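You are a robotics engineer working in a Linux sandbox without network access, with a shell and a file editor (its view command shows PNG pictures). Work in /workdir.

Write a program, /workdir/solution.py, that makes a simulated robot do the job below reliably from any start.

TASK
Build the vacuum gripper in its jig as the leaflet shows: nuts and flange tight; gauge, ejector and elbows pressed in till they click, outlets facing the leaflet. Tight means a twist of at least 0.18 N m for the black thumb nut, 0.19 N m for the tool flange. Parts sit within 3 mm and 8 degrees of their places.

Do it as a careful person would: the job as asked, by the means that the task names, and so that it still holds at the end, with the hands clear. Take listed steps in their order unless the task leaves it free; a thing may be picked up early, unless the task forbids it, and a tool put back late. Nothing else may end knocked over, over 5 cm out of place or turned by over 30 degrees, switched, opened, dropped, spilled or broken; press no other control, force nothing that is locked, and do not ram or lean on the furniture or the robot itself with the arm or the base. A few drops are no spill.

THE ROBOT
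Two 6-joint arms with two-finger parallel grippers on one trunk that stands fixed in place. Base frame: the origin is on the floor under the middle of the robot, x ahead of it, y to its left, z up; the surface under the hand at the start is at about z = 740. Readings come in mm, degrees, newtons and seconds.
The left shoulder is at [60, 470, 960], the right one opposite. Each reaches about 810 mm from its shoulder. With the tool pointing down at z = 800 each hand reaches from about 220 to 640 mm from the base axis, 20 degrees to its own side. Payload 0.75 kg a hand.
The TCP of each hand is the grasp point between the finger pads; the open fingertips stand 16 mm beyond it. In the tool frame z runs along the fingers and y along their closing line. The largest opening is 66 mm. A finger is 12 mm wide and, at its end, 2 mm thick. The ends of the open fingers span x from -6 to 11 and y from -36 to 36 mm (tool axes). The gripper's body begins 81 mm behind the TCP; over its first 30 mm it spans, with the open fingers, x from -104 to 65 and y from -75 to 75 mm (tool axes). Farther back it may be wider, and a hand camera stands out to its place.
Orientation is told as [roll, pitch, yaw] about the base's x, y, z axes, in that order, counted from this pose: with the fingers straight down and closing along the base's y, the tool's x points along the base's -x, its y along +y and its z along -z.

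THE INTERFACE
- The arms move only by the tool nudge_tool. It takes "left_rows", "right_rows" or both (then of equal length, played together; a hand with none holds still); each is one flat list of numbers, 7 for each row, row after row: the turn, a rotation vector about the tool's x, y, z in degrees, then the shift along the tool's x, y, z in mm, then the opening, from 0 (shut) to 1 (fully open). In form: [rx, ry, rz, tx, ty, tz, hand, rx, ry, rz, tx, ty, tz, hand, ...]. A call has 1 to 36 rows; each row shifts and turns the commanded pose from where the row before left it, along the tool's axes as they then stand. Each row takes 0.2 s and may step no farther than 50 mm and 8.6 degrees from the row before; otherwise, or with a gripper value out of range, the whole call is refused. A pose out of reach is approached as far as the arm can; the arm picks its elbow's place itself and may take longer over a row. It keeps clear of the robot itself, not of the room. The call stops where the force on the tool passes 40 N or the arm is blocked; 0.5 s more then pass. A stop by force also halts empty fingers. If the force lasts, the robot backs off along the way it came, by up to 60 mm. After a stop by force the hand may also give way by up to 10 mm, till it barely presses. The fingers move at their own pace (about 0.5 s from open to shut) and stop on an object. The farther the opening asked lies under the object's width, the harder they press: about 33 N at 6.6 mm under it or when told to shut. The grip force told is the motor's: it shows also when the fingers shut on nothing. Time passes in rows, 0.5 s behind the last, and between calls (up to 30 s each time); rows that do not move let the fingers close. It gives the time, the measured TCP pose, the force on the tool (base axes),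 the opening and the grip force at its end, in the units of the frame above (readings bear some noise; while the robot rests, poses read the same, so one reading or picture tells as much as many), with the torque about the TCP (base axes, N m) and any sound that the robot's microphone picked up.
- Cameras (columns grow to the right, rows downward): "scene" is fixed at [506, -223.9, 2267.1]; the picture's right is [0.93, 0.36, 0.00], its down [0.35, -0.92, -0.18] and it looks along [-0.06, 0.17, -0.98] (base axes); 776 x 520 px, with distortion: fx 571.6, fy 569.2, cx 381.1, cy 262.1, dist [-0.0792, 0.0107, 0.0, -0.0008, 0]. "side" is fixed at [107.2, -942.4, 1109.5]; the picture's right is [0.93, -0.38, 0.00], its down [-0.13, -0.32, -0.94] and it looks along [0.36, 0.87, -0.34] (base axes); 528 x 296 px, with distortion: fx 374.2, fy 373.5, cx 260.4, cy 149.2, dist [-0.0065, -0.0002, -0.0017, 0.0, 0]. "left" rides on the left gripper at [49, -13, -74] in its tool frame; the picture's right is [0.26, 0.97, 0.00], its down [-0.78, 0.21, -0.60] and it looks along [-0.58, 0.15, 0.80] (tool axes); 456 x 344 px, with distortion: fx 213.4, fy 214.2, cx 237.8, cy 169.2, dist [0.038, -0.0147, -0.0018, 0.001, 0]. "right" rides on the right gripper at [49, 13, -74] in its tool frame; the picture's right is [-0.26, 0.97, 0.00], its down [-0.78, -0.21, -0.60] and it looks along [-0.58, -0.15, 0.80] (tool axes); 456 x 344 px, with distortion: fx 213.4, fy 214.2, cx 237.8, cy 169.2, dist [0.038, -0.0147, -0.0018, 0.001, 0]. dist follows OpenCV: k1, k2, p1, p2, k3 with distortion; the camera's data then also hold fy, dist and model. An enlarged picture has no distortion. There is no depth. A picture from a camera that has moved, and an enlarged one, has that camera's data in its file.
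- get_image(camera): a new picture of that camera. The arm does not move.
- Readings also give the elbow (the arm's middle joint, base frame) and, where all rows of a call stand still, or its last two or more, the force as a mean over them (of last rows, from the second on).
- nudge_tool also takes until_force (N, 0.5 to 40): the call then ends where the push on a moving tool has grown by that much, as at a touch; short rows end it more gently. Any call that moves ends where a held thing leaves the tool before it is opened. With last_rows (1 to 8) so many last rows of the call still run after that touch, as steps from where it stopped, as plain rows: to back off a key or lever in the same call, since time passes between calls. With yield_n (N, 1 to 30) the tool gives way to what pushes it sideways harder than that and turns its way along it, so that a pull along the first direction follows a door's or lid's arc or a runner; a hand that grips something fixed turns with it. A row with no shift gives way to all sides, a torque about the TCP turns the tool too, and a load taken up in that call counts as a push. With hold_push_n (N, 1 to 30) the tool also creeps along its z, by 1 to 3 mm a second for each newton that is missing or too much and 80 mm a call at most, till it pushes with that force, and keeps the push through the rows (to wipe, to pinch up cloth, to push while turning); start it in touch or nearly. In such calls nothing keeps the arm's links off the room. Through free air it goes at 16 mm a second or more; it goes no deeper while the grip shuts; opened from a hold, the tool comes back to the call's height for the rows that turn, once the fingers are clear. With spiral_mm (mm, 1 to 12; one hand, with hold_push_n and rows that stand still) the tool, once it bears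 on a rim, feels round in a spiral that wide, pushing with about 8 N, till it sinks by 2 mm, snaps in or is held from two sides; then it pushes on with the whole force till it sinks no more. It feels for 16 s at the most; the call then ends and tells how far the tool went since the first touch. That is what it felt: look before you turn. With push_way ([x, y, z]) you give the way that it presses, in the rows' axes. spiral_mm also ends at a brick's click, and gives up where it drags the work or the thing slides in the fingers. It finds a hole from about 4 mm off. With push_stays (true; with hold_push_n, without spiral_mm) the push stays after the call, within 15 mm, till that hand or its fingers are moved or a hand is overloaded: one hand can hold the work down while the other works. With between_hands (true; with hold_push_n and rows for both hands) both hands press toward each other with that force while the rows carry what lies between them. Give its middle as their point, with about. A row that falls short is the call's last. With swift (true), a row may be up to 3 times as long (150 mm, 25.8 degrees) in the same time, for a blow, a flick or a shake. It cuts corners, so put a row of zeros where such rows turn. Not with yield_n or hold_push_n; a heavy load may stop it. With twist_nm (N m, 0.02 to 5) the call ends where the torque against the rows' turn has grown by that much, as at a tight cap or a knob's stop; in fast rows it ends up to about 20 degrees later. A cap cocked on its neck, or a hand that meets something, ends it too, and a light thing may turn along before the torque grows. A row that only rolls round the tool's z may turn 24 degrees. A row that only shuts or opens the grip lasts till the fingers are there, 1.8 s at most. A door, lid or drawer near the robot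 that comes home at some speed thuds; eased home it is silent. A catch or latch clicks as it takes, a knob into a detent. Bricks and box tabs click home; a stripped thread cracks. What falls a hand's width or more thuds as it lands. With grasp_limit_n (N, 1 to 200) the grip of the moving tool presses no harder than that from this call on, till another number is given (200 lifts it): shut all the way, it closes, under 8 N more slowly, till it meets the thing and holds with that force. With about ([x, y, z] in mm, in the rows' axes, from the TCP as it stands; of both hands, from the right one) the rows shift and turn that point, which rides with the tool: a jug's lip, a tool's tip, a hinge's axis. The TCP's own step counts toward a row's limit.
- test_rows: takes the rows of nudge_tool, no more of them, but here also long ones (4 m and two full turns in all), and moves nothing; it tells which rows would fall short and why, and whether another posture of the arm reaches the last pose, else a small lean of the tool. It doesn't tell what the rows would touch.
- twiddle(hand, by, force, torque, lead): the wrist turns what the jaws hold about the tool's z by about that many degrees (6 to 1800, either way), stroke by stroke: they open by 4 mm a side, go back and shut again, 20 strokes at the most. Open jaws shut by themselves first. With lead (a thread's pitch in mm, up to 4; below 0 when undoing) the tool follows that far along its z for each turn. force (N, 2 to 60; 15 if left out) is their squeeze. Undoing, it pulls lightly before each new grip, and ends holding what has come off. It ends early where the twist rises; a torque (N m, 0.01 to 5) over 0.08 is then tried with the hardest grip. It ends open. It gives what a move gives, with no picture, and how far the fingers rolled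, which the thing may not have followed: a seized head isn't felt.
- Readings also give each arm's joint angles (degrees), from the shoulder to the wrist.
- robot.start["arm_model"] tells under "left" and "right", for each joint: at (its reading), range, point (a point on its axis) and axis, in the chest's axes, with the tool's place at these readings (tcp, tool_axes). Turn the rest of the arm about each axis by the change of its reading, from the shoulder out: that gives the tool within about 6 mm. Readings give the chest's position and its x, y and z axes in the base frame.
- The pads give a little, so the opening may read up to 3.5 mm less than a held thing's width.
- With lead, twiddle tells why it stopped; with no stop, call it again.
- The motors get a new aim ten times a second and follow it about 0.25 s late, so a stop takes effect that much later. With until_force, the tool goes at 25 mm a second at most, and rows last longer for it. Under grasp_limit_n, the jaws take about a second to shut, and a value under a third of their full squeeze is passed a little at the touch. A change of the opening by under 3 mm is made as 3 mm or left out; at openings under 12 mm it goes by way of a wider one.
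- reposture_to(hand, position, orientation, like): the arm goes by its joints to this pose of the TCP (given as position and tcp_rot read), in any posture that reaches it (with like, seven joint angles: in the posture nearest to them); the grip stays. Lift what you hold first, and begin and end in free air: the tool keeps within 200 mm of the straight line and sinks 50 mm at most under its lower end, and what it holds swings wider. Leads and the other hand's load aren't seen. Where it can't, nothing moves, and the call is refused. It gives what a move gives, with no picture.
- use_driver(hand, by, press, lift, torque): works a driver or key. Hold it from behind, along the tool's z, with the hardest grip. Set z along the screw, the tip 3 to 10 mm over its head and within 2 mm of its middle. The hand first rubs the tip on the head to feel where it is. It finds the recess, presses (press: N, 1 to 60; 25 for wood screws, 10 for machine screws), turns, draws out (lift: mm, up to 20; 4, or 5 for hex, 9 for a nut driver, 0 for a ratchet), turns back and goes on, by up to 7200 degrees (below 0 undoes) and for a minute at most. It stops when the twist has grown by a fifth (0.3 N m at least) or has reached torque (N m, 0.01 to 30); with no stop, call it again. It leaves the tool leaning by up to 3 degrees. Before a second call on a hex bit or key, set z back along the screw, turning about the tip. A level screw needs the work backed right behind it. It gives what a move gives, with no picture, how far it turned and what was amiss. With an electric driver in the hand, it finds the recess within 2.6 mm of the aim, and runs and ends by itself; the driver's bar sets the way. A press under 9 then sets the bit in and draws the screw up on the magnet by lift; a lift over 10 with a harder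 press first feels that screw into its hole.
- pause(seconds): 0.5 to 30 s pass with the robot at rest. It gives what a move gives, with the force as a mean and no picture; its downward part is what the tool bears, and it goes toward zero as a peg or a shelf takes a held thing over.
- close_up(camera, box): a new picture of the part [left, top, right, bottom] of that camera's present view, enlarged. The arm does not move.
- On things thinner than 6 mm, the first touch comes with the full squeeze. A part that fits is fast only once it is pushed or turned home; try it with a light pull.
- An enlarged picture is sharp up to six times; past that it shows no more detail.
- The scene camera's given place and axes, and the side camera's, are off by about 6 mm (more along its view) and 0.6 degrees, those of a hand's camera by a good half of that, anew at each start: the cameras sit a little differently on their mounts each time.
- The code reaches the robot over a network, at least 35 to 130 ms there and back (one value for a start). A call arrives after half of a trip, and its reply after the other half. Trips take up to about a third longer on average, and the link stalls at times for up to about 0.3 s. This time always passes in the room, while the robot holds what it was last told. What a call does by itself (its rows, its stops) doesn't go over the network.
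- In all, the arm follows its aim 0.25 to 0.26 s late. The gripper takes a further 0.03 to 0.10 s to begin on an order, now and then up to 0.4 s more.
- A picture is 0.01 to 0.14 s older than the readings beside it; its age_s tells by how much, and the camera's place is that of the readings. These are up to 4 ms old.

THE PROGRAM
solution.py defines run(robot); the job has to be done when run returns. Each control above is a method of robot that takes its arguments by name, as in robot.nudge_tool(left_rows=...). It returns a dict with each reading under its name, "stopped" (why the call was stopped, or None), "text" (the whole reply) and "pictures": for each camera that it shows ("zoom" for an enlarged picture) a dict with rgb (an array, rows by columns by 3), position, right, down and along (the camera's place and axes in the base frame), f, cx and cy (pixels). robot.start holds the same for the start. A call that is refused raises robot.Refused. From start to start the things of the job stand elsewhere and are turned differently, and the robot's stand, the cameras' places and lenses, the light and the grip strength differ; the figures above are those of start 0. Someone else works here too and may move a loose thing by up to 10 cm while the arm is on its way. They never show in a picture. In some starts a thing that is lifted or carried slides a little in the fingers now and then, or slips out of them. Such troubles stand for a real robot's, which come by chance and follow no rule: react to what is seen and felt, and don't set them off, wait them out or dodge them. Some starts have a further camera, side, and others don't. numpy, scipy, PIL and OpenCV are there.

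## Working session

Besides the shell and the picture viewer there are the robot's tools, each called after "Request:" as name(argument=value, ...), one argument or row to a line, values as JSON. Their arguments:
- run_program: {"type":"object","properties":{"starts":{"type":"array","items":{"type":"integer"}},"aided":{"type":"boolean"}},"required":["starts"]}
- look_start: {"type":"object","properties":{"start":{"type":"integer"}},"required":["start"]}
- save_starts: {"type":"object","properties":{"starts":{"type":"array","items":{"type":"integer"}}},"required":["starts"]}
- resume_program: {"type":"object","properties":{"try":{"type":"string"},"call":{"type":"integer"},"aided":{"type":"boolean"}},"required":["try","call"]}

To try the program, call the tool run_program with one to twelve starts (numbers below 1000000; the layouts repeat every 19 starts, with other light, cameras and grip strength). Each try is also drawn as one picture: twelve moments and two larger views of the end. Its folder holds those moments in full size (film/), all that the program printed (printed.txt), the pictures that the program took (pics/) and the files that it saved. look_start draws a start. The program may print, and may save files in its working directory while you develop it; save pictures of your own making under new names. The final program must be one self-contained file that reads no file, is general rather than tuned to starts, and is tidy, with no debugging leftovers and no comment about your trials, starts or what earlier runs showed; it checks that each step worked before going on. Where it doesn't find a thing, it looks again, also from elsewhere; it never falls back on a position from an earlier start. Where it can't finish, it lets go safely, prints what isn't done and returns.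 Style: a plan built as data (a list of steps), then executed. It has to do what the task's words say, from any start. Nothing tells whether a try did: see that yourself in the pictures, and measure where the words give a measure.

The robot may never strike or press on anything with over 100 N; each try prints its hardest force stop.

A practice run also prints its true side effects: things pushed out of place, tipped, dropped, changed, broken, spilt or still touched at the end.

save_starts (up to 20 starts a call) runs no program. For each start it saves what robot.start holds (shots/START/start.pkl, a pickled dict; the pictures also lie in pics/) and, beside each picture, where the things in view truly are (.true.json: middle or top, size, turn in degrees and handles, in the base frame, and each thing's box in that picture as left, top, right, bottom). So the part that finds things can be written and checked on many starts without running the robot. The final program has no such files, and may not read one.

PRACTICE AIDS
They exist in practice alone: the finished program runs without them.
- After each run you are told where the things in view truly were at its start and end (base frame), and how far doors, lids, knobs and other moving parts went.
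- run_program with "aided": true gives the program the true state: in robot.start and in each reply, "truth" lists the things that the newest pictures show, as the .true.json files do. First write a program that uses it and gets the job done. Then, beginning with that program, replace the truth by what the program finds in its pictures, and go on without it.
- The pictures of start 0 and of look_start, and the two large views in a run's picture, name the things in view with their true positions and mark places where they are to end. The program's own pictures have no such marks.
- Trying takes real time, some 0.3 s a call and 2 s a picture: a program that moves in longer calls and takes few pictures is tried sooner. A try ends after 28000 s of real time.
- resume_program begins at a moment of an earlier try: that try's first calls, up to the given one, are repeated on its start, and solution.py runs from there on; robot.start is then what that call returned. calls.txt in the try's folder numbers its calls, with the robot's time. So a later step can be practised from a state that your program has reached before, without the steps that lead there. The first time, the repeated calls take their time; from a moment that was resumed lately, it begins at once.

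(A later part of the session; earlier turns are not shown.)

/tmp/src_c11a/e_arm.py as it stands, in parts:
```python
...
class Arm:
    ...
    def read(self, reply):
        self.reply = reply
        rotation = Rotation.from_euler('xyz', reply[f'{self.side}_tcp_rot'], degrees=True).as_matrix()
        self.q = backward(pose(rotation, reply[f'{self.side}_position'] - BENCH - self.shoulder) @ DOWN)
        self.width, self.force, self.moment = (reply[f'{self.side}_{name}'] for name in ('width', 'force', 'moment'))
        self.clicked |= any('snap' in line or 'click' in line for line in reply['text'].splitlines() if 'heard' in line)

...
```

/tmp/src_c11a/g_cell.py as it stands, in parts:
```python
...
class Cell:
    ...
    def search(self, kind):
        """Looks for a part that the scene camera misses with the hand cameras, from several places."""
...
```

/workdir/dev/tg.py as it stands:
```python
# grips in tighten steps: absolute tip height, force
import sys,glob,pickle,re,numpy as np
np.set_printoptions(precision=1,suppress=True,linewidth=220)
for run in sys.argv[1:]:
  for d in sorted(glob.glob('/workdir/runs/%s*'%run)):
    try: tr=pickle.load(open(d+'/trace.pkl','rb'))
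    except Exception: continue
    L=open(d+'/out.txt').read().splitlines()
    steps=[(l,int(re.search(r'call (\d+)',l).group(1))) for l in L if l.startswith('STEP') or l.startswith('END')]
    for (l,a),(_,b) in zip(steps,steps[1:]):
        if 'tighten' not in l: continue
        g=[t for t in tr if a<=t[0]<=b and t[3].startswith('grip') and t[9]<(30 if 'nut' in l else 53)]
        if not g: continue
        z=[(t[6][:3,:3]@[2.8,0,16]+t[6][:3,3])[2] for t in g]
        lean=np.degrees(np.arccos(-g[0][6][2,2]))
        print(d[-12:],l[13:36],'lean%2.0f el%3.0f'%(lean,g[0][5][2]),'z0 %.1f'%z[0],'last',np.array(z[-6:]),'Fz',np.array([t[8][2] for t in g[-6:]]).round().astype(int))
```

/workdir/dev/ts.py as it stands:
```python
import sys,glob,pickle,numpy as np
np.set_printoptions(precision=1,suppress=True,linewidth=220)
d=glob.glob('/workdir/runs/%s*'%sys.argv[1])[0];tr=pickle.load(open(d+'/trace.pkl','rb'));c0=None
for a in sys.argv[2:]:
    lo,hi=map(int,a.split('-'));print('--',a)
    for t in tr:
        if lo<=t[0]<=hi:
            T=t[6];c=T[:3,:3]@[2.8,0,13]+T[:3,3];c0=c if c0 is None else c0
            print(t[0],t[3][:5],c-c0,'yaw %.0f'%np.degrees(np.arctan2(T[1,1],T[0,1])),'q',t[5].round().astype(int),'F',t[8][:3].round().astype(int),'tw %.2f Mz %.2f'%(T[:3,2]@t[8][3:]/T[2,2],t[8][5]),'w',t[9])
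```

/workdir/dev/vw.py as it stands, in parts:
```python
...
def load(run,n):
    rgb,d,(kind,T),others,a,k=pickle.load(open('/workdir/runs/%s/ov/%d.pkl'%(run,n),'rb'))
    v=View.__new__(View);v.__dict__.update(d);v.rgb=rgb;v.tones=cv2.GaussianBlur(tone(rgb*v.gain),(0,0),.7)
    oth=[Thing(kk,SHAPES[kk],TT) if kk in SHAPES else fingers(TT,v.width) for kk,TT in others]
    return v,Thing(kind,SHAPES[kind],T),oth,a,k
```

```bash
cd /workdir; grep -h "screw" runs/044_start{140,201,203,196,220,224}/out.txt | cut -c1-200; python3 dev/tg.py 044_start140 044_start201 044_start203 044_start196 044_start220 044_start224
```

```text
    screw left 12 155.0 togo -78 free 0.11 0.05 0.08 61:0.06 49:0.10 22s:-0.12 0.27 0.26 0.22 0.32 0.34 0.32 0.35 0.38 55s:0.05
    screw left 12 155.0 togo -21 free 0.12 0s:-0.32 0.31 0.32 0.27 0.24 0.22 0.22 0.30 0.33 5s:-0.12 0.55
    screw left 0 305.0 togo -36 free 0.12 67:0.10 237:0.17 67:0.08 238:0.07 66:0.13 237:0.13 67:0.10 238:0.12 29:0.14 37:0.12 51s:-0.24 0.36 0.40 0.42
    screw right 0 305.0 togo -21 free 0.15 237:0.13 67:0.16 237:0.16 67:0.14 237:0.14 67:0.16 238:0.19 30:0.16 35:0.17 35s:-0.19 0.33 0.40 0.41 0.50
    screw left 0 305.0 togo -34 free 0.09 67:0.11 237:0.06 67:0.06 239:0.10 30:0.08 35:0.10 40s:-0.19 0.30 0.34 0.35 0.14 0.32 0.37 0.44
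    screw left 0 305.0 togo 6 free 0.12 238:0.17 66:0.11 237:0.09 67:0.12 238:0.14 66:0.11 238:0.10 66:0.15 160:0.08 49s:-0.42 0.40 0.47
    screw right 12 140.0 togo -37 free 0.07 0.07 0.06 0.03 117:0.05 127:0.05 12:0.11 70:0.06 22s:-0.20 0.32 0.40 0.33 0.37 0.37 0.42
    screw left 22 150.0 togo -19 free 0.12 0.08 0.10 0.05 0.06 0.10 0.04 0.07 78:0.00 2s:-0.07 0.31 0.34 0.33 0.39 0.44
    screw right 0 310.0 togo -20 free 0.11 235:0.09 74:0.07 236:0.12 73:0.14 235:0.09 74:0.13 235:0.13 74:0.06 232:0.07 77:0.24 0.27 0.29 0.33 0.43
    screw left 0 305.0 togo -20 free 0.15 68:0.10 237:0.15 67:0.16 237:0.17 67:0.08 237:0.15 67:0.09 239:0.12 30:0.15 36:0.18 37s:-0.13 0.34 0.43 0.48
    screw right 33 120.0 togo -19 free -0.17 -0.11 31:-0.39 55:-0.10 0s:-0.02 0.03 0.16 0.22 0.28 0.31 0.27 0.26 0.17 10s:-0.17 0.99
    screw right 22 95.0 togo -74 free 0.11 1s:-0.08 0.08 0.08 0.06 0.08 0.07 0.10 0.06 0.13 76:0.09 28:0.02 66:0.11 66:0.41 0.46
    screw left 22 95.0 togo -40 free 0.07 39:-0.05 55:0.12 1s:-0.14 0.08 0.05 0.08 0.07 0.17 0.05 0.13 0.08 27s:-0.27 0.40 0.42
    screw right 0 295.0 togo -316 free 0.11 235:0.11 60:0.14 235:0.11 59:0.14 235:0.10 59:0.12 33:0.11 79:0.15 79:0.08 79:0.16 22:0.13 79:0.11 34s:-0.09 0.52
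    screw left 0 290.0 togo -33 free 0.11 52:0.16 237:0.11 52:0.13 236:0.07 52:0.08 237:0.11 52:0.14 69:0.11 78:0.31 0.29 0.07 0.30 0.35 0.40
    screw left 33 80.0 togo 1379 free 0.12 57s:-0.09 0.50
    screw left 33 80.0 togo -1034 free 0.02 -0.03 0.11 0.18 62:-0.08 0s:0.02 -0.28 -0.23 -0.07 -0.13 -0.20 -0.15 -0.11 0.06 60:-0.03
    screw left 33 80.0 togo -362 free -0.02 0.09 0.10 61:0.01 13s:-0.16 0.08 0.16 0.20 0.18 0.16 0.21 0.22 0.33 12s:-0.11 0.46
    screw right 12 150.0 togo -43 free 0.10 0.06 0.07 0.11 0.07 77:0.10 2s:-0.28 0.32 0.32 0.36 0.30 0.34 0.39 0.39 0.49
    screw left 12 155.0 togo 1697 free 0.13 0.07 0.12 0.06 133:0.13 2s:-0.07 0.11 0.07 0.08 0.02 0.06 0.05 0.08 0.12 132:0.13
    screw left 12 155.0 togo -76 free 0.12 66:0.20 93:0.07 60:0.14 15s:-0.10 0.08 0.07 0.04 0.08 0.04 0.10 0.07 0.09 41s:-0.19 0.53
    screw right 0 305.0 togo -34 free 0.12 237:0.09 67:0.08 238:0.11 66:0.15 239:0.07 30:0.12 35:0.11 42s:-0.27 0.35 0.34 0.25 0.33 0.41 0.48
    screw left 0 305.0 togo -28 free 0.12 238:0.11 66:0.14 237:0.09 66:0.12 233:0.17 37:0.18 33:0.17 38s:-0.25 0.26 0.27 0.28 0.40 0.39 0.48
    screw left 22 110.0 togo -18 free 0.12 0.30 0.23 23:0.35 0s:0.06 0.30 0.37 0.37 0.30 0.26 0.26 0.26 0.34 19s:-0.23 0.67
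    screw right 12 140.0 togo -48 free 0.10 0.07 0.05 0.03 0.06 118:0.09 122:0.03 17:0.12 124:0.07 15:0.12 124:0.15 15:0.12 70:0.09 39s:-0.24 0.47
    screw left 12 130.0 togo -115 free 0.14 0.15 0.17 0.16 0.15 36:0.09 77s:-0.18 0.30 0.29 0.29 0.36 0.37 5:0.46 68:0.23 15s:-0.01
    screw left 12 130.0 togo -2 free 0.12 0s:-0.07 0.54
    screw right 0 310.0 togo -37 free 0.12 235:0.17 73:0.15 236:0.12 73:0.13 239:0.09 70:0.21 8s:-0.16 0.34 0.36 0.33 0.22 0.38 0.38 0.44
    screw left 0 305.0 togo -21 free 0.15 237:0.13 66:0.16 237:0.17 67:0.16 237:0.15 67:0.10 233:0.16 36:0.17 34:0.18 36s:-0.22 0.31 0.37 0.42 0.46
    screw right 33 120.0 togo 1248 free 0.11 0.29 0.32 0.31 0.34 0.37 0.40 0.30 52:0.10 61s:-0.19 0.37 0.36 0.23 0.32 0.45
    screw right 22 100.0 togo -1068 free -0.04 0.03 0.05 0.07 38:-0.00 0s:0.01 -0.10 -0.09 -0.05 -0.07 -0.11 -0.09 -0.09 -0.07 75:-0.07
    screw right 22 100.0 togo -181 free 0.13 0.09 0.17 34:0.15 23s:-0.12 -0.02 -0.01 -0.10 -0.01 0.02 -0.01 -0.07 -0.00 39s:-0.15 0.61
    screw left 12 160.0 togo -39 free 0.14 0.09 0.06 0.11 0.13 0.07 0.08 0.10 114:0.14 39:0.07 77:0.07 16s:-0.11 0.35 0.38 0.47
    screw left 0 305.0 togo -30 free 0.12 237:0.14 67:0.11 237:0.11 66:0.09 238:0.09 67:0.12 234:0.13 36:0.12 34:0.10 45s:-0.17 0.35 0.38 0.39 0.44
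    screw right 12 120.0 togo -105 free 0.11 0.20 0.19 0.23 0.25 0.32 0.30 0.36 0.35 77:0.37 0.40 0.38 1s:-0.12 0.36 0.49
    screw left 0 305.0 togo -21 free 0.09 237:0.10 67:0.09 237:0.06 67:0.07 237:0.08 67:0.03 238:0.13 29:0.16 36:0.09 34s:-0.21 0.26 0.20 0.37 0.47
    screw left 0 305.0 togo -301 free 0.11 67:0.06 238:0.07 67:0.10 237:0.10 67:0.10 237:0.12 67:0.14 159:0.11 79:0.11 65:0.11 79:0.13 79:0.15 56s:-0.41 0.45
044_start140 en the nut at -45 mm  c lean12 el 27 z0 102.7 last [96.7 96.1 95.4 96.8 98.7 94.5] Fz [ 2  1  2  0 -2  1]
044_start140 en the nut at +45 mm  c lean 0 el 59 z0 102.7 last [100.6  98.9  98.9  97.7  95.9  95.5] Fz [3 0 1 0 0 0]
044_start140 en the nut at -135 mm   lean 1 el 54 z0 102.6 last [100.1 100.3  98.5  96.9  96.   94.9] Fz [4 1 1 0 0 4]
044_start140 en the nut at +135 mm   lean 0 el 79 z0 104.0 last [100.8  98.6  98.   97.6  96.2  95.6] Fz [2 0 0 4 1 0]
044_start140 en the flange at +0 mm  lean 0 el 43 z0 123.3 last [123.3 122.1 122.3 119.8 119. ] Fz [ 2 -1  0  3  0]
044_start201 en the nut at -45 mm  c lean12 el 27 z0 103.1 last [97.8 96.7 96.7 95.5 96.5 95.5] Fz [ 2  4  3 -1  0  1]
044_start201 en the nut at +45 mm  c lean22 el 27 z0 103.6 last [98.4 99.  98.2 94.5 97.7 96.1] Fz [1 4 4 1 3 1]
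044_start201 en the nut at -135 mm   lean 0 el 54 z0 104.4 last [103.6 101.2  99.3  98.8  97.5  96.8] Fz [0 1 0 0 1 1]
044_start201 en the nut at +135 mm   lean 1 el 52 z0 102.0 last [101.9  99.5  98.2  97.4  96.   93.9] Fz [0 0 0 0 2 3]
044_start201 en the flange at +0 mm  lean34 el 30 z0 128.5 last [123.8 121.3 121.4 120.6 121.6 119.2] Fz [ 0 -1  3  0  1  4]
044_start203 en the nut at -45 mm  c lean22 el 29 z0 104.4 last [98.3 97.4 96.1 96.9 96.1 96.4] Fz [-1  2  0  0  2  3]
044_start203 en the nut at +45 mm  c lean22 el 27 z0 105.2 last [96.8 96.2 98.2 95.8 96.9 95.4] Fz [2 2 4 3 0 2]
044_start203 en the nut at -135 mm   lean 1 el 30 z0 104.9 last [97.9 98.8 97.4 95.9 95.4 94.8] Fz [1 1 1 3 0 0]
044_start203 en the nut at +135 mm   lean 0 el 31 z0 105.1 last [100.8 100.5  99.4  97.5  98.   95.7] Fz [1 6 0 0 2 1]
044_start203 en the flange at +0 mm  lean33 el 29 z0 127.3 last [117.4 120.5 122.2 119.6 120.  120.1] Fz [ 2 -1  2  0  0  0]
044_start196 en the nut at -45 mm  c lean12 el 30 z0 104.3 last [98.3 97.9 98.4 96.2 95.  95.2] Fz [ 6  0 -1  1  0  0]
044_start196 en the nut at +45 mm  c lean12 el 29 z0 107.8 last [99.6 98.4 97.2 97.3 97.9 95.9] Fz [ 0  0  4  2 -1  4]
044_start196 en the nut at -135 mm   lean 0 el 56 z0 102.8 last [100.4  99.6  98.9  97.2  95.9  95. ] Fz [ 4  0  1 -1  2 -1]
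044_start196 en the nut at +135 mm   lean 0 el 57 z0 105.5 last [102.5 100.3  99.5  98.4  96.   95.4] Fz [2 0 1 0 4 2]
044_start196 en the flange at +0 mm  lean22 el 28 z0 126.9 last [124.  122.9 122.6 120.9 120.4 121.6] Fz [0 0 2 4 0 1]
044_start220 en the nut at -45 mm  c lean12 el 28 z0 104.7 last [100.2  95.9  98.   97.  100.   97.1] Fz [0 2 2 3 1 2]
044_start220 en the nut at +45 mm  c lean13 el 28 z0 104.7 last [96.8 96.1 94.7 95.1 95.8 95.3] Fz [ 6  1  1  3 -2  2]
044_start220 en the nut at -135 mm   lean 0 el 54 z0 104.6 last [102.5  99.5  99.6  98.8  97.1  95.4] Fz [ 5  6 -1  2  1  2]
044_start220 en the nut at +135 mm   lean 0 el 52 z0 103.6 last [100.2  99.3  98.7  97.5  94.8  94.3] Fz [0 0 1 0 0 0]
044_start220 en the flange at +0 mm  lean33 el 29 z0 127.2 last [122.2 119.  120.5 118.4 120.5 120.1] Fz [0 2 0 1 1 4]
044_start224 en the nut at -45 mm  c lean12 el 28 z0 105.2 last [99.6 98.8 96.6 99.  96.3 94.9] Fz [0 3 0 0 2 2]
044_start224 en the nut at +45 mm  c lean 0 el 57 z0 103.7 last [ 99.8  99.7 100.3  95.6  95.6  95.5] Fz [4 1 1 3 0 4]
044_start224 en the nut at -135 mm   lean12 el 28 z0 103.5 last [95.4 96.5 97.2 94.  95.1 93.5] Fz [2 0 0 0 5 2]
044_start224 en the nut at +135 mm   lean 0 el 74 z0 104.1 last [100.3  99.4  97.4  97.2  95.6  93.9] Fz [ 2  1  0  0  4 -1]
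044_start224 en the flange at +0 mm  lean 1 el 42 z0 123.0 last [123.  121.3 120.2 120.2 119.6 117.9] Fz [0 0 0 3 3 0]
```

```bash
cd /workdir; python3 dev/ts.py 044_start203 2052-2060 2088-2135 2425-2468 | grep -v "lower\|settl"
```

```text
-- 2052-2060
2055 grip [-0.7 -0.3  4. ] yaw 85 q [-55  67  29  32  64 -55] F [-2  3  0] tw -0.04 Mz -0.09 w 48.1
2056 swing [1.  0.9 3.7] yaw 27 q [-43  59  44 -12  48  30] F [-1  3  2] tw -0.09 Mz -0.09 w 48.1
2057 swing [-0.9  0.8  4. ] yaw 25 q [-44  59  44 -12  49  33] F [-10   9   3] tw 0.50 Mz 0.18 w 48.1
2058 run [-0.   0.8  3.9] yaw 25 q [-43  60  43 -12  48  32] F [ 6 -5  0] tw 0.06 Mz -0.10 w 47.9
2059 grip [0.9 0.2 4.4] yaw 25 q [-44  59  44 -12  48  32] F [ 10 -10  -1] tw 0.05 Mz 0.03 w 61.9
2060 move [-6.  13.4 33.5] yaw 25 q [-43  54  49 -12  48  33] F [ 11 -10  -1] tw 0.06 Mz 0.10 w 61.9
-- 2088-2135
2092 grip [-0.1 -0.4 -3. ] yaw 85 q [-55  68  28  32  64 -55] F [-7 11 -1] tw -0.07 Mz -0.05 w 48.5
2093 swing [-0.9 -0.6 -3. ] yaw 85 q [-55  68  29  32  64 -54] F [ 3 -4 -1] tw -0.19 Mz -0.12 w 48.5
2094 swing [-0.5 -0.1 -3.5] yaw 82 q [-54  66  33  31  60 -53] F [ 12 -16   1] tw -0.32 Mz 0.14 w 48.5
2095 swing [-0.4 -0.1 -3.5] yaw 80 q [-54  65  35  30  58 -50] F [ 11 -15  -1] tw -0.09 Mz 0.14 w 48.5
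2096 swing [-0.7 -0.2 -3.5] yaw 77 q [-54  63  38  29  55 -48] F [ 11 -14  -1] tw -0.07 Mz 0.13 w 48.5
2097 swing [-0.7 -0.1 -3.5] yaw 75 q [-53  63  39  28  54 -45] F [ 12 -15  -1] tw -0.18 Mz 0.11 w 48.5
2098 swing [-0.3 -0.  -3.3] yaw 73 q [-53  62  40  27  52 -42] F [ 10 -14   1] tw -0.14 Mz 0.14 w 48.5
2099 swing [-0.4 -0.1 -3.4] yaw 71 q [-52  61  42  26  50 -40] F [ 10 -14   0] tw 0.10 Mz 0.13 w 48.5
2100 swing [-0.4 -0.1 -3.5] yaw 69 q [-52  61  42  24  49 -37] F [  9 -12   1] tw 0.02 Mz 0.12 w 48.5
2101 swing [-0.4 -0.  -3.5] yaw 67 q [-52  60  43  23  48 -35] F [ 11 -14   0] tw 0.06 Mz 0.12 w 48.5
2102 swing [ 0.4  0.6 -3.6] yaw 6 q [-40  67  32 -23  61  56] F [-13  11   2] tw 0.02 Mz 0.13 w 48.5
2103 run [ 0.4  0.5 -3.9] yaw 6 q [-40  66  32 -23  61  56] F [11 -8  2] tw 0.13 Mz -0.15 w 48.5
2104 grip [ 1.   0.2 -3.4] yaw 6 q [-40  66  32 -23  61  56] F [-5  4 -3] tw 0.06 Mz 0.09 w 61.6
2105 swing [ 1.8 -1.6  8.3] yaw 85 q [-55  67  29  33  63 -55] F [-10  14   0] tw -0.04 Mz -0.10 w 61.6
2112 grip [-0.3 -0.5 -3.9] yaw 85 q [-55  68  29  32  64 -55] F [1 0 0] tw 0.09 Mz 0.14 w 48.6
2113 swing [-0.7 -0.5 -3.9] yaw 85 q [-55  68  29  31  63 -54] F [-8 12  0] tw 0.01 Mz -0.07 w 48.6
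2114 swing [-0.  -0.1 -4.2] yaw 82 q [-54  66  33  31  60 -52] F [ 11 -15   0] tw -0.02 Mz 0.18 w 48.6
2115 swing [-0.  -0.1 -4.2] yaw 80 q [-54  65  35  30  58 -50] F [ 10 -14   1] tw 0.02 Mz 0.22 w 48.6
2116 swing [-0.  -0.1 -4.3] yaw 77 q [-54  64  37  29  55 -48] F [ 11 -15   0] tw -0.10 Mz 0.15 w 48.6
2117 swing [-0.   0.1 -4.3] yaw 75 q [-53  63  39  28  53 -45] F [ 11 -14   1] tw -0.08 Mz 0.15 w 48.6
2118 swing [ 0.1 -0.2 -4.2] yaw 73 q [-53  62  39  27  53 -43] F [  9 -13   1] tw 0.08 Mz 0.11 w 48.6
2119 swing [-0.1 -0.1 -4.2] yaw 71 q [-52  62  41  26  51 -40] F [ 10 -14   0] tw 0.14 Mz 0.16 w 48.6
2120 swing [ 0.  -0.1 -4.1] yaw 69 q [-52  61  42  25  50 -37] F [ 10 -13   0] tw 0.12 Mz 0.12 w 48.6
2121 swing [ 0.  -0.1 -4.1] yaw 67 q [-52  61  43  24  48 -35] F [  9 -13   1] tw 0.16 Mz 0.15 w 48.6
2122 swing [ 0.4  0.2 -4.1] yaw 6 q [-40  67  32 -22  61  56] F [-13  10   1] tw 0.09 Mz 0.14 w 48.6
2123 run [ 0.7  0.1 -4.3] yaw 6 q [-40  67  31 -22  61  56] F [12 -9  3] tw 0.10 Mz -0.16 w 48.6
2124 grip [ 3.6 -1.  -3.3] yaw 6 q [-40  67  31 -22  60  56] F [ 7 -4 -1] tw 0.05 Mz 0.03 w 61.6
2125 swing [-0.1  0.5  8.1] yaw 85 q [-55  66  31  32  63 -55] F [-8 11  1] tw -0.08 Mz -0.12 w 61.6
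2131 grip [-1.3 -0.3 -2.4] yaw 85 q [-55  67  30  33  63 -55] F [ 11 -14   1] tw -0.11 Mz -0.02 w 48.5
2132 swing [-1.5  0.3 -2.1] yaw 67 q [-52  61  42  23  50 -35] F [-7 10  0] tw -0.11 Mz -0.13 w 48.5
2133 swing [-1.   0.4 -2.1] yaw 65 q [-51  60  44  22  47 -32] F [ 10 -13   0] tw -0.02 Mz 0.14 w 48.5
2134 swing [-0.9  0.6 -2.2] yaw 62 q [-51  59  46  21  46 -29] F [  8 -12   0] tw -0.07 Mz 0.12 w 48.5
2135 swing [-0.5  0.5 -2.1] yaw 60 q [-50  59  46  19  45 -25] F [ 5 -8  3] tw 0.10 Mz 0.16 w 48.5
-- 2425-2468
2431 grip [-1.4 -0.4 -3.2] yaw 85 q [-55  68  29  32  64 -55] F [-7 10  0] tw 0.07 Mz 0.04 w 48.3
2432 swing [-1.6 -0.1 -3.1] yaw 85 q [-55  67  31  32  62 -55] F [0 2 0] tw -0.05 Mz -0.08 w 48.1
2433 swing [-1.1  0.2 -3.3] yaw 82 q [-54  66  32  30  60 -53] F [ 10 -15   1] tw -0.19 Mz 0.18 w 48.1
2434 swing [-1.4  0.2 -3.3] yaw 80 q [-54  65  35  30  58 -50] F [ 10 -16   0] tw -0.10 Mz 0.12 w 48.1
2435 swing [-1.5  0.3 -3.3] yaw 78 q [-54  64  37  29  56 -48] F [ 10 -14   0] tw -0.04 Mz 0.17 w 48.1
2436 swing [-1.6  0.5 -3.3] yaw 75 q [-53  63  39  28  54 -45] F [ 10 -14   0] tw -0.08 Mz 0.15 w 48.1
2437 swing [-1.   0.3 -3.2] yaw 73 q [-53  62  39  27  53 -43] F [  8 -14   0] tw -0.03 Mz 0.18 w 48.1
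2438 swing [-1.3  0.4 -3.1] yaw 71 q [-52  61  41  26  51 -40] F [ 11 -14  -1] tw -0.07 Mz 0.17 w 48.1
2439 swing [-1.3  0.6 -3.2] yaw 69 q [-52  61  42  25  50 -38] F [ 10 -15  -1] tw 0.09 Mz 0.14 w 48.1
2440 swing [-1.4  0.5 -3.2] yaw 67 q [-52  60  43  23  49 -35] F [ 10 -13   1] tw 0.10 Mz 0.14 w 48.1
2441 swing [ 0.1  1.7 -3.3] yaw 6 q [-40  66  32 -23  61  56] F [-12  10   2] tw 0.01 Mz 0.14 w 48.1
2442 run [ 0.3  1.7 -3.4] yaw 6 q [-40  67  32 -23  62  56] F [0 0 0] tw -0.04 Mz -0.04 w 48.1
2443 grip [ 1.9  0.9 -2.6] yaw 6 q [-40  67  31 -22  61  56] F [ 4 -3 -2] tw -0.07 Mz -0.10 w 62.1
2444 swing [ 0.8 -1.5  9.4] yaw 85 q [-55  67  29  32  64 -55] F [-10  14   0] tw -0.09 Mz -0.08 w 62.1
2454 grip [-1.1 -0.5 -3.1] yaw 85 q [-55  67  30  33  63 -56] F [ 11 -15   0] tw -0.05 Mz 0.01 w 48.5
2455 swing [-1.4  0.1 -3.1] yaw 72 q [-53  62  41  26  52 -41] F [-7 10  0] tw -0.16 Mz -0.16 w 48.5
2456 swing [-0.6  0.  -3.7] yaw 70 q [-52  61  42  25  50 -39] F [ 10 -13   0] tw 0.08 Mz 0.16 w 48.5
2457 swing [-0.5  0.  -3.7] yaw 68 q [-52  61  43  24  49 -37] F [  9 -12   0] tw 0.16 Mz 0.23 w 48.5
2458 swing [-0.5  0.4 -3.8] yaw 66 q [-52  60  44  23  47 -34] F [ 10 -14   0] tw 0.20 Mz 0.25 w 48.5
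2459 swing [-0.6  0.5 -3.7] yaw 64 q [-51  59  45  22  46 -31] F [  9 -14   0] tw 0.18 Mz 0.28 w 48.5
2460 swing [-0.4  0.4 -3.5] yaw 62 q [-51  59  45  20  46 -28] F [ 4 -7  0] tw 0.16 Mz 0.28 w 48.5
2461 swing [-0.3  0.4 -3.6] yaw 61 q [-50  59  46  18  45 -25] F [  8 -12   1] tw 0.21 Mz 0.30 w 48.5
2462 swing [-0.4  0.5 -3.9] yaw 59 q [-50  59  46  17  44 -22] F [  8 -13   0] tw 0.22 Mz 0.33 w 48.5
2463 swing [-0.6  0.6 -3.8] yaw 57 q [-50  59  47  15  44 -19] F [ 6 -9  0] tw 0.33 Mz 0.37 w 48.5
2464 swing [-0.4  0.9 -3.7] yaw 44 q [-47  58  48   3  42   3] F [-2  4  0] tw -0.11 Mz -0.23 w 48.3
2465 swing [-0.9  1.2 -3.7] yaw 42 q [-47  58  48   2  42   6] F [-8  7  3] tw 0.46 Mz 0.41 w 48.5
2466 run [-0.8  1.2 -3.7] yaw 42 q [-47  58  48   2  42   6] F [ 3 -3 -1] tw -0.17 Mz -0.17 w 48.3
2467 grip [ 0.4  0.1 -2.3] yaw 42 q [-47  58  48   2  42   6] F [ 1 -2 -2] tw -0.00 Mz 0.02 w 62.1
2468 move [-9.2 10.9 25.8] yaw 42 q [-47  52  53   2  42   6] F [  9 -11  -1] tw -0.06 Mz -0.06 w 62.1
```

```bash
cd /workdir; python3 dev/ts.py 044_start220 1590-1632 1918-1934 | grep -v "lower\|settl"
```

```text
-- 1590-1632
1593 grip [-0.6 -0.1  3.1] yaw -160 q [ 40  67  29  30  75 -77] F [7 7 0] tw -0.06 Mz 0.02 w 48.7
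1594 swing [-2.6 -0.3  1. ] yaw 147 q [ 49  50  62   4  36 -13] F [2 3 0] tw -0.17 Mz -0.11 w 48.7
1595 swing [-1.  -0.5  1. ] yaw 145 q [ 49  50  62   4  36 -10] F [ 9 11  0] tw 0.27 Mz 0.07 w 48.7
1596 swing [-0.9 -0.6  0.9] yaw 143 q [49 50 62  1 36 -7] F [10  9 -1] tw 0.29 Mz 0.09 w 48.7
1597 swing [-1.  -0.5  1. ] yaw 141 q [49 50 62 -1 35 -3] F [9 9 0] tw 0.32 Mz 0.11 w 48.7
1598 swing [-0.9 -0.6  0.9] yaw 140 q [50 50 62 -2 35  0] F [9 9 0] tw 0.31 Mz 0.09 w 48.7
1599 swing [-1.1 -0.6  0.8] yaw 138 q [50 50 62 -4 35  3] F [1 1 0] tw 0.34 Mz 0.08 w 48.7
1600 swing [-1.2 -0.6  0.9] yaw 136 q [51 50 62 -6 35  7] F [-3 -2  0] tw 0.37 Mz 0.11 w 48.7
1601 swing [-0.7 -0.5  0.8] yaw 135 q [51 50 62 -8 36 10] F [-6 -8  2] tw 0.40 Mz 0.11 w 48.7
1602 swing [-0.9 -0.6  0.8] yaw 133 q [ 51  50  62 -10  36  13] F [7 8 0] tw 0.30 Mz 0.08 w 48.5
1603 swing [-1.1 -1.1  0.8] yaw 80 q [ 59  65  34 -35  71  77] F [ -7 -13   3] tw 0.10 Mz 0.15 w 48.5
1604 run [-0.2 -0.8  0.8] yaw 80 q [ 59  65  33 -35  72  77] F [2 4 0] tw -0.20 Mz -0.26 w 48.5
1605 grip [0.9 1.4 1.4] yaw 81 q [ 59  65  33 -35  71  76] F [ 0  0 -2] tw -0.05 Mz 0.02 w 61.5
1606 swing [-3.3 -0.5 10.7] yaw -167 q [ 40  62  38  30  68 -72] F [-13 -10   1] tw -0.14 Mz -0.12 w 61.5
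1607 swing [ 0.1 -1.1  5.1] yaw -160 q [ 40  66  30  30  74 -76] F [-14 -12   0] tw -0.14 Mz -0.14 w 61.5
1622 grip [-1.4  0.2  2.5] yaw -160 q [ 40  66  31  31  74 -78] F [15 13  0] tw -0.07 Mz -0.03 w 48.5
1623 swing [-1.7  0.2  2.2] yaw 138 q [50 50 62 -5 35  4] F [2 1 0] tw -0.19 Mz -0.10 w 48.3
1624 swing [-0.7 -0.2  2.4] yaw 136 q [50 50 62 -6 35  6] F [ 0 -2  1] tw 0.37 Mz 0.09 w 48.5
1625 swing [-0.7 -0.2  2.3] yaw 135 q [51 50 62 -8 35  9] F [-4 -5  0] tw 0.36 Mz 0.10 w 48.5
1626 swing [-0.5 -0.1  2.3] yaw 133 q [ 51  50  62 -10  36  13] F [-2 -3  2] tw 0.23 Mz 0.10 w 48.5
1627 swing [-0.7 -0.3  2.3] yaw 131 q [ 52  50  62 -12  36  17] F [-2 -4  1] tw 0.32 Mz 0.14 w 48.5
1628 swing [-1.2 -0.4  2.5] yaw 129 q [ 52  50  62 -14  37  20] F [-1 -4  0] tw 0.45 Mz 0.17 w 48.5
1629 run [-1.2 -0.2  2.4] yaw 130 q [ 52  50  62 -13  36  19] F [-1 -1 -1] tw 0.05 Mz -0.09 w 48.5
1630 grip [-1.   0.8  2.9] yaw 130 q [ 52  50  62 -13  36  19] F [ 2  2 -2] tw -0.09 Mz -0.09 w 61.5
1631 move [-10.5  -9.1  33. ] yaw 130 q [ 52  45  65 -13  37  19] F [ 7  9 -2] tw -0.03 Mz -0.04 w 61.5
1632 move [-16.6 -24.2  47.5] yaw 140 q [49 41 69 -1 38 -2] F [ 7  9 -2] tw -0.01 Mz -0.01 w 61.5
-- 1918-1934
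1918 swing [-1.4 -1.7  0.8] yaw -170 q [ 44  66  29  17  74 -60] F [-13 -13  -1] tw -0.04 Mz -0.08 w 62.4
1921 grip [-1.2 -1.6 -3.7] yaw -170 q [ 43  66  28  18  74 -60] F [2 2 4] tw -0.10 Mz 0.05 w 48.3
1922 swing [-2.5 -1.5 -3.7] yaw 167 q [ 46  59  41  10  62 -34] F [ 1  0 -1] tw -0.12 Mz -0.05 w 48.3
1923 swing [-2.1 -1.5 -3.8] yaw 164 q [ 46  59  43   9  60 -32] F [12 12  0] tw -0.02 Mz 0.12 w 48.3
1924 swing [-2.3 -1.5 -3.8] yaw 162 q [ 47  58  44   8  59 -30] F [11 12  0] tw -0.01 Mz 0.14 w 48.3
1925 swing [-2.3 -1.5 -3.8] yaw 160 q [ 47  58  44   8  58 -27] F [12 11  0] tw -0.10 Mz 0.08 w 48.3
1926 swing [-2.5 -1.5 -3.8] yaw 158 q [ 47  57  45   7  57 -24] F [10 11  0] tw -0.01 Mz 0.11 w 48.3
1927 swing [-2.4 -1.5 -3.7] yaw 156 q [ 48  57  45   6  57 -21] F [ 1  1 -2] tw 0.02 Mz 0.10 w 48.3
1928 swing [-1.9 -1.4 -3.9] yaw 153 q [ 48  57  45   5  57 -18] F [11 11  0] tw -0.01 Mz 0.12 w 48.3
1929 swing [-1.9 -1.3 -3.9] yaw 151 q [ 48  57  46   4  56 -15] F [11 11  0] tw -0.07 Mz 0.10 w 48.3
1930 swing [-1.7 -1.4 -3.9] yaw 148 q [ 48  57  46   3  56 -12] F [ 8  7 -1] tw -0.00 Mz 0.07 w 48.3
1931 swing [-1.8 -1.  -4. ] yaw 109 q [ 54  59  41 -16  61  39] F [3 3 1] tw -0.15 Mz -0.11 w 48.3
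1932 swing [-1.6 -1.2 -4. ] yaw 108 q [ 54  60  40 -16  62  41] F [ -6 -11   2] tw 0.61 Mz 0.44 w 48.3
1933 run [-1.7 -1.  -4. ] yaw 108 q [ 54  60  40 -16  62  40] F [ 3  5 -1] tw -0.12 Mz -0.28 w 48.3
1934 grip [-0.6  0.9 -3.3] yaw 108 q [ 54  60  40 -16  62  40] F [ 5  7 -1] tw -0.04 Mz -0.07 w 62.2
```

```bash
cd /workdir; cat > dev/tw.py <<'E'
import sys,glob,pickle,re,numpy as np
np.set_printoptions(precision=2,suppress=True,linewidth=220)
R={};ends=[]
for run in sys.argv[1:]:
  for d in sorted(glob.glob('/workdir/runs/%s*'%run)):
    try: tr=pickle.load(open(d+'/trace.pkl','rb'))
    except Exception: continue
    txt=open(d+'/out.txt').read();L=txt.splitlines()
    stops={int(x) for x in re.findall(r'\[(\d+) nudge_tool\] stopped',txt)}
    steps=[(l,int(re.search(r'call (\d+)',l).group(1))) for l in L if l.startswith('STEP') or l.startswith('END')]
    for (l,a),(_,b) in zip(steps,steps[1:]):
        if 'tighten' not in l: continue
        g=[t for t in tr if a<=t[0]<=b and t[3]=='swing' and t[9]<(30 if 'nut' in l else 53)]
        if not g: continue
        rot=np.array([abs(t[4][5]) for t in g]);left=rot[::-1].cumsum()[::-1]-rot
        seq=[]
        for t,lf in zip(g,left):
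            T=t[6];lean=int(round(np.degrees(np.arccos(-T[2,2]))/11)*11)
            if t[0] in stops: seq.append('s');continue
            if lf>200: R.setdefault((l.split()[4],lean),[]).append((T[:3,2]@t[8][3:]/T[2,2],t[8][5]))
            seq.append('%.2f'%t[8][5])
        if lean: ends.append((d[-12:],l.split()[4],lean,' '.join(seq[-16:])))
for k,v in sorted(R.items()):
    v=np.array(v);print(k,len(v),'tw',np.percentile(v[:,0],[0,5,50,95,99,100]),'Mz',np.percentile(v[:,1],[0,5,50,95,99,100]))
for e in ends: print(*e)
E
python3 dev/tw.py 044
```

```text
('flange', 0) 43 tw [0.06 0.08 0.12 0.18 0.21 0.22] Mz [0.06 0.08 0.12 0.18 0.21 0.22]
('flange', 22) 227 tw [-0.19 -0.1   0.05  0.28  0.31  0.38] Mz [0.05 0.09 0.14 0.19 0.21 0.22]
('flange', 33) 276 tw [-0.4  -0.26 -0.08  0.31  0.39  0.5 ] Mz [0.04 0.1  0.14 0.19 0.21 0.33]
('nut', 0) 410 tw [0.03 0.07 0.12 0.18 0.21 0.23] Mz [0.03 0.07 0.12 0.18 0.21 0.23]
('nut', 11) 1090 tw [-0.02  0.03  0.09  0.17  0.27  0.46] Mz [0.04 0.08 0.12 0.17 0.28 0.46]
('nut', 22) 625 tw [-0.12 -0.03  0.07  0.18  0.24  0.34] Mz [0.04 0.08 0.13 0.19 0.2  0.24]
044_start133 nut 11 0.11 0.12 0.12 0.09 0.19 s 0.21 0.25 0.23 0.21 0.32 0.30 0.32 0.37 0.40 0.43
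044_start140 nut 11 0.36 0.35 0.37 0.39 s s 0.35 0.28 0.31 0.28 0.26 0.25 0.33 0.40 s 0.55
044_start191 nut 11 0.10 0.11 0.15 0.14 0.16 s 0.20 0.14 0.18 0.17 0.17 0.19 0.17 0.25 s 0.44
044_start196 nut 11 0.13 0.16 0.10 0.10 0.11 0.12 0.19 s 0.27 0.34 0.31 0.34 0.39 0.43 0.45 0.47
044_start196 nut 11 0.09 0.11 0.20 0.13 0.12 s 0.17 0.14 0.11 0.15 0.13 0.19 0.15 0.13 s 0.49
044_start196 flange 22 0.15 0.11 0.16 0.15 0.21 s 0.22 0.29 0.30 0.29 0.28 0.33 0.36 0.40 s 0.79
044_start201 nut 11 0.12 0.14 0.11 0.12 0.09 0.12 0.10 0.11 0.11 s 0.29 0.37 0.34 0.40 0.41 0.46
044_start201 nut 22 s 0.16 0.20 0.21 0.16 0.17 0.20 0.16 0.18 0.19 s 0.27 0.27 0.31 0.34 0.38
044_start201 flange 33 0.11 0.09 0.09 0.04 0.33 s 0.35 0.41 0.38 0.42 0.51 0.47 0.48 0.46 s 1.06
044_start203 nut 22 0.11 0.13 s 0.17 0.15 0.13 0.14 0.15 0.14 0.11 0.17 0.14 0.12 0.20 0.51 0.39
044_start203 nut 22 0.14 0.15 0.08 0.13 s 0.18 0.19 0.16 0.18 0.17 0.17 0.18 0.18 s 0.41 0.41
044_start203 flange 33 0.18 0.17 0.14 0.14 0.14 s 0.16 0.23 0.25 0.28 0.28 0.30 0.33 0.37 s 0.41
044_start208 nut 11 0.11 0.15 0.15 0.12 0.10 0.12 0.14 0.44 0.36 0.39 0.40 0.34 0.28 0.29 0.34 0.46
044_start218 nut 22 0.15 0.14 0.10 0.07 0.15 s 0.18 0.16 0.11 0.13 0.10 0.12 0.13 0.15 s 0.45
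044_start220 nut 11 0.13 0.10 0.11 0.11 0.09 0.12 0.14 0.10 0.05 0.13 0.13 0.14 0.11 0.10 s 0.49
044_start220 nut 11 0.13 0.17 0.13 0.14 0.15 s 0.30 0.28 0.29 0.35 0.37 0.46 0.23 s s 0.53
044_start220 flange 22 0.10 0.12 0.11 0.14 0.19 s 0.12 0.14 0.08 0.11 0.10 0.12 0.10 0.07 s 0.44
044_start224 nut 11 s 0.16 0.13 0.14 0.16 0.18 0.11 0.12 0.13 0.12 0.14 0.15 s 0.36 0.38 0.46
044_start224 nut 11 0.12 s 0.23 0.20 0.27 0.29 0.33 0.34 0.37 0.40 0.40 0.39 0.37 s 0.39 0.54
```

```bash
cd /workdir; grep -h "heard" runs/044*/out.txt | sed 's/.*heard/heard/' | sort | uniq -c | sort -rn | head; grep -n "fingers do not hold" runs/044*/out.txt; for s in 140 196 220; do c=$(grep "fingers do not hold" runs/044_start$s/out.txt | sed 's/.*call //'); python3 dev/ts.py 044_start$s $((c-24))-$((c+3)); done
```

```text
     36 heard: snap
      6 heard: thud
runs/044_start140/out.txt:176:!!! tighten the nut at -45 mm: the fingers do not hold what they are to turn ['run', 'turn_on', 'check_grip'] call 882
runs/044_start196/out.txt:185:!!! tighten the nut at +45 mm: the fingers do not hold what they are to turn ['run', 'take_hold', 'check_grip'] call 1061
runs/044_start220/out.txt:211:!!! tighten the nut at +45 mm: the fingers do not hold what they are to turn ['run', 'turn_on', 'check_grip'] call 1252
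-- 858-885
858 grip [0. 0. 0.] yaw -39 q [-48  67  29 -12  81  84] F [ 10 -12   0] tw -0.10 Mz -0.12 w 39.1
859 swing [-4.9  1.6 11.4] yaw 85 q [-55  60  41   9  71 -51] F [-7 11  0] tw -0.06 Mz -0.07 w 39.1
860 swing [-4.9 -0.8  6.7] yaw 115 q [-56  67  28  11  83 -80] F [-8 14  1] tw -0.14 Mz -0.15 w 39.1
861 lower [-5.2 -0.2  4.8] yaw 115 q [-56  67  28  11  83 -80] F [-3  5  2] tw -0.05 Mz -0.03 w 39.1
862 lower [-3.5 -1.2  4.4] yaw 115 q [-56  67  28  12  82 -81] F [2 0 2] tw -0.05 Mz -0.03 w 39.1
863 lower [-5.3  0.7 -3.5] yaw 115 q [-56  67  29  12  81 -81] F [0 3 2] tw -0.03 Mz -0.04 w 39.1
864 settl [-5.9  0.6 -0.6] yaw 115 q [-56  67  29  11  82 -81] F [ 0 -1 -4] tw 0.11 Mz 0.09 w 39.1
865 settl [-4.5 -1.2  5.8] yaw 115 q [-56  67  28  11  83 -80] F [-2  2 -3] tw 0.10 Mz 0.08 w 39.1
866 settl [-3.3 -1.7  3.8] yaw 115 q [-56  67  28  12  82 -80] F [  9 -13  -1] tw -0.02 Mz -0.01 w 39.1
867 settl [-4.2  1.4 -1.1] yaw 115 q [-56  67  29  12  82 -81] F [ 11 -15  -1] tw -0.09 Mz -0.07 w 39.1
868 settl [-5.4  1.3 -0.9] yaw 115 q [-56  67  29  12  82 -81] F [ 4 -6 -4] tw -0.06 Mz -0.07 w 39.1
869 settl [-6.2  1.  -0.8] yaw 115 q [-56  67  30  12  82 -81] F [ 4 -6 -4] tw -0.06 Mz -0.07 w 39.1
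870 settl [-4.9 -1.2  3.1] yaw 115 q [-56  67  30  12  81 -81] F [ 10 -15  -3] tw -0.09 Mz -0.08 w 39.1
871 settl [-5.4  0.8  2.7] yaw 115 q [-56  67  30  12  82 -81] F [ 2 -4  2] tw -0.05 Mz -0.04 w 39.1
872 grip [-5.5  0.7  2.5] yaw 115 q [-56  67  30  12  82 -81] F [-7 11  0] tw -0.10 Mz -0.14 w 26.4
873 swing [-6.   1.3  2.3] yaw 93 q [-55  62  39   9  73 -58] F [-6 10 -2] tw -0.12 Mz -0.15 w 26.4
874 swing [-5.4  1.1  2.1] yaw 92 q [-55  61  40   9  72 -57] F [  8 -10   1] tw 0.27 Mz 0.27 w 26.4
875 swing [-5.5  1.2  2.1] yaw 90 q [-55  61  40   9  72 -56] F [  7 -10   1] tw 0.26 Mz 0.28 w 26.4
876 swing [-5.6  1.3  2.2] yaw 88 q [-55  61  41   9  71 -54] F [  8 -11   0] tw 0.22 Mz 0.29 w 26.0
877 swing [-5.6  1.3  2.1] yaw 87 q [-55  61  41   9  71 -52] F [ 6 -9  1] tw 0.32 Mz 0.34 w 26.0
878 swing [-5.7  1.4  2.1] yaw 85 q [-55  61  41   9  70 -51] F [  6 -10   0] tw 0.34 Mz 0.36 w 26.0
879 swing [-5.7  1.5  2.1] yaw 84 q [-55  60  42   8  70 -50] F [  7 -12   0] tw 0.32 Mz 0.35 w 26.0
880 swing [-5.7  1.6  2.1] yaw 83 q [-55  60  42   8  70 -48] F [ 4 -6 -1] tw 0.35 Mz 0.37 w 26.0
881 swing [-5.9  1.6  2.1] yaw 81 q [-55  60  43   8  68 -47] F [ 4 -7  0] tw 0.38 Mz 0.39 w 26.0
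882 swing [-0.9  6.6  2.5] yaw 26 q [-50  57  48  -5  63  17] F [-4  3  0] tw 0.05 Mz 0.06 w 0.0
883 free_ [1.7 5.7 3.7] yaw 26 q [-50  57  48  -4  63  17] F [ 3 -3 -1] tw 0.06 Mz 0.05 w 0.0
884 grip [0.9 4.1 4.4] yaw 26 q [-50  57  48  -5  63  17] F [ 2 -4 -2] tw -0.01 Mz -0.01 w 11.8
885 move [-79.  670.6 164.5] yaw 125 q [37 12 86 -2 82  4] F [-5 -5 -1] tw 0.07 Mz 0.07 w 12.1
-- 1037-1064
1037 swing [0. 0. 0.] yaw 120 q [-51  66  29  13  81 -81] F [-10  14  -1] tw -0.12 Mz -0.13 w 39.8
1038 lower [ -1.9   0.1 -10.7] yaw 120 q [-51  66  31  13  79 -82] F [  9 -10   0] tw -0.10 Mz -0.08 w 39.8
1039 settl [ 0.5 -3.5  6.5] yaw 120 q [-51  66  28  13  82 -81] F [ 4 -4 -1] tw 0.04 Mz 0.05 w 39.8
1040 settl [-1.4 -1.1 -3.9] yaw 120 q [-51  66  30  13  80 -81] F [  9 -11   0] tw -0.08 Mz -0.06 w 39.8
1041 grip [-1.5 -1.1 -4.3] yaw 120 q [-51  66  30  13  80 -81] F [ 4 -4  1] tw -0.06 Mz -0.05 w 26.8
1042 swing [-2.  -0.5 -4.5] yaw 117 q [-51  64  33  12  78 -78] F [-8  8  1] tw -0.07 Mz -0.10 w 26.8
1043 swing [-2.1 -1.2 -4.6] yaw 115 q [-51  64  33  12  77 -76] F [ 12 -13   2] tw 0.11 Mz 0.18 w 26.8
1044 swing [-2.3 -1.  -4.5] yaw 113 q [-51  63  35  12  76 -74] F [ 11 -13   0] tw 0.07 Mz 0.17 w 26.8
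1045 swing [-2.1 -0.9 -4.6] yaw 110 q [-51  63  36  12  75 -72] F [ 11 -13   2] tw 0.08 Mz 0.17 w 26.8
1046 swing [-1.8 -1.1 -4.7] yaw 107 q [-51  62  37  12  74 -69] F [ 12 -13   2] tw 0.02 Mz 0.13 w 26.8
1047 swing [-1.7 -1.  -4.7] yaw 105 q [-51  62  38  12  73 -67] F [ 10 -12   0] tw 0.06 Mz 0.16 w 26.8
1048 swing [-1.5 -0.8 -4.7] yaw 103 q [-50  61  39  11  72 -64] F [ 11 -13   0] tw 0.05 Mz 0.13 w 26.8
1049 swing [-1.5 -1.1 -4.8] yaw 100 q [-50  61  39  11  72 -62] F [  9 -10   1] tw 0.08 Mz 0.15 w 26.8
1050 swing [-1.8 -1.  -4.8] yaw 98 q [-50  61  40  11  71 -60] F [ 4 -4  0] tw 0.12 Mz 0.13 w 26.8
1051 swing [ 0.1 -0.9 -5.4] yaw -34 q [-43  66  30 -12  80  84] F [-13  12   0] tw 0.13 Mz 0.17 w 26.8
1052 run [ 0.3 -0.9 -5.3] yaw -34 q [-43  66  30 -12  80  84] F [-2  2  0] tw -0.16 Mz -0.15 w 26.8
1053 grip [ 1.8 -2.2 -5. ] yaw -34 q [-43  66  30 -12  79  84] F [ 6 -6 -1] tw 0.01 Mz 0.01 w 39.8
1054 swing [-0.1 -1.4  5.1] yaw 95 q [-50  60  40  11  71 -57] F [-10  12  -1] tw -0.06 Mz -0.07 w 39.8
1055 swing [-2.2  0.1  0.5] yaw 120 q [-51  65  31  13  80 -81] F [-10  15   0] tw -0.11 Mz -0.12 w 39.8
1056 lower [-1.5 -0.7 -1.8] yaw 120 q [-51  65  31  13  80 -82] F [-10  14   0] tw -0.08 Mz -0.08 w 39.8
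1057 lower [-1.1 -2.  -3. ] yaw 120 q [-51  65  31  13  79 -82] F [-5  7  1] tw 0.04 Mz 0.06 w 39.8
1058 lower [-1.6 -0.2 -7.5] yaw 120 q [-51  65  31  13  79 -81] F [ 4 -4  2] tw 0.01 Mz 0.03 w 39.8
1059 settl [-2.8  0.9 -7. ] yaw 120 q [-51  65  31  13  80 -81] F [-1  1 -5] tw 0.10 Mz 0.09 w 39.8
1060 settl [-1.3 -0.5 -3.3] yaw 120 q [-51  65  31  13  80 -81] F [-1  2 -3] tw -0.05 Mz -0.04 w 39.8
1061 grip [ 0.5 -2.9  4.7] yaw 120 q [-51  65  30  13  80 -81] F [ 3 -3  0] tw -0.05 Mz -0.02 w 0.0
1062 free_ [ 0.8 -3.8  3.4] yaw 120 q [-51  65  30  13  80 -82] F [ 0  0 -1] tw -0.10 Mz -0.12 w 0.0
1063 grip [ 0.2 -2.9  3.6] yaw 120 q [-51  65  30  13  80 -82] F [ 0  1 -1] tw -0.00 Mz 0.02 w 12.0
1064 move [-98.3 249.9 160.1] yaw 61 q [-30  10  88   0  80   0] F [-6  3 -3] tw 0.12 Mz 0.12 w 12.0
-- 1228-1255
1228 grip [0. 0. 0.] yaw -15 q [-43  65  33  -8  78  60] F [ 13 -12  -1] tw -0.08 Mz -0.10 w 39.9
1229 swing [-3.5  0.3 12.5] yaw 108 q [-50  66  29  13  83 -74] F [-11  14  -1] tw -0.09 Mz -0.11 w 39.9
1230 swing [-3.9  0.3  5.4] yaw 110 q [-50  67  29  13  83 -76] F [-11  13   0] tw -0.08 Mz -0.07 w 39.9
1231 lower [-3.   0.1  3.2] yaw 110 q [-50  67  29  14  83 -76] F [-11  14   0] tw -0.09 Mz -0.07 w 39.9
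1232 lower [-1.9 -2.5  2. ] yaw 110 q [-50  67  28  14  82 -76] F [-3  3  2] tw -0.11 Mz -0.08 w 39.9
1233 settl [-4.2  0.3  0.2] yaw 110 q [-50  67  29  14  83 -76] F [-5  7  0] tw -0.09 Mz -0.11 w 39.9
1234 settl [-3.7 -0.1 -0.3] yaw 110 q [-50  68  28  14  83 -76] F [-5  5  0] tw 0.08 Mz 0.09 w 39.9
1235 grip [-3.7 -0.6 -0.4] yaw 110 q [-50  68  28  14  83 -76] F [0 0 1] tw 0.05 Mz 0.10 w 26.9
1236 swing [-3.3  0.6 -0.9] yaw 73 q [-48  60  42   9  69 -38] F [  8 -11   2] tw 0.09 Mz 0.15 w 26.9
1237 swing [-1.4  1.7 -1. ] yaw -4 q [-43  63  37  -8  75  49] F [ 3 -2  0] tw -0.18 Mz -0.20 w 26.9
1238 swing [-1.3  1.5 -0.9] yaw -6 q [-43  64  35  -7  76  51] F [-10  11   2] tw 0.30 Mz 0.30 w 26.9
1239 swing [-1.4  1.5 -0.8] yaw -8 q [-43  64  35  -7  77  53] F [-11  10   2] tw 0.29 Mz 0.28 w 26.9
1240 swing [-1.4  1.5 -0.8] yaw -10 q [-43  65  34  -8  77  54] F [-12   9   2] tw 0.29 Mz 0.29 w 26.9
1241 swing [-1.2  1.5 -0.8] yaw -11 q [-43  65  34  -8  78  56] F [-11   9   1] tw 0.36 Mz 0.35 w 26.9
1242 swing [-1.3  1.5 -0.9] yaw -13 q [-43  65  33  -8  78  58] F [-11  11   2] tw 0.37 Mz 0.37 w 26.9
1243 swing [-0.9  1.4 -0.8] yaw -18 q [-43  67  30  -8  81  63] F [-12  10   2] tw 0.46 Mz 0.46 w 26.9
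1244 run [-0.8  1.5 -1.1] yaw -19 q [-43  67  30  -8  81  63] F [ 9 -7  1] tw -0.14 Mz -0.22 w 26.9
1245 grip [ 1.1 -0.  -0.9] yaw -18 q [-43  67  30  -8  80  63] F [ 12 -11   0] tw -0.06 Mz -0.08 w 39.9
1246 swing [-2.9  0.1 11.8] yaw 103 q [-50  65  32  13  80 -68] F [-11  13   0] tw -0.12 Mz -0.13 w 39.9
1247 swing [-3.  -0.   5.5] yaw 110 q [-50  67  29  14  83 -76] F [-8 10  1] tw -0.10 Mz -0.09 w 39.9
1248 lower [-4.4  1.3  0.9] yaw 110 q [-50  67  28  14  83 -76] F [-11  14  -1] tw 0.05 Mz 0.04 w 39.9
1249 settl [-2.8 -1.   0.2] yaw 110 q [-50  67  28  14  82 -76] F [0 0 2] tw 0.14 Mz 0.14 w 39.9
1250 grip [-2.4 -1.   0.1] yaw 110 q [-50  67  29  14  82 -76] F [ 5 -3  3] tw 0.08 Mz 0.09 w 26.5
1251 swing [-3.8  7.2 -0.4] yaw 41 q [-45  59  44   1  68  -1] F [-8 10  6] tw 0.23 Mz 0.23 w 24.4
1252 swing [ 4.3 14.6 -0.3] yaw 26 q [-44  60  43  -2  70  17] F [ 3 -2  3] tw -0.01 Mz -0.01 w 0.0
1253 free_ [ 4.4 15.  -0.2] yaw 26 q [-44  60  43  -1  70  17] F [-5  4 -2] tw 0.01 Mz 0.00 w 0.0
1254 grip [ 5.8 15.7  0.8] yaw 26 q [-44  60  43  -1  70  17] F [-4  4 -2] tw -0.00 Mz -0.01 w 12.2
1255 move [-69.8 462.4 169.6] yaw 96 q [ 6 10 88  1 83 -4] F [0 0 1] tw 0.08 Mz 0.08 w 12.0
```

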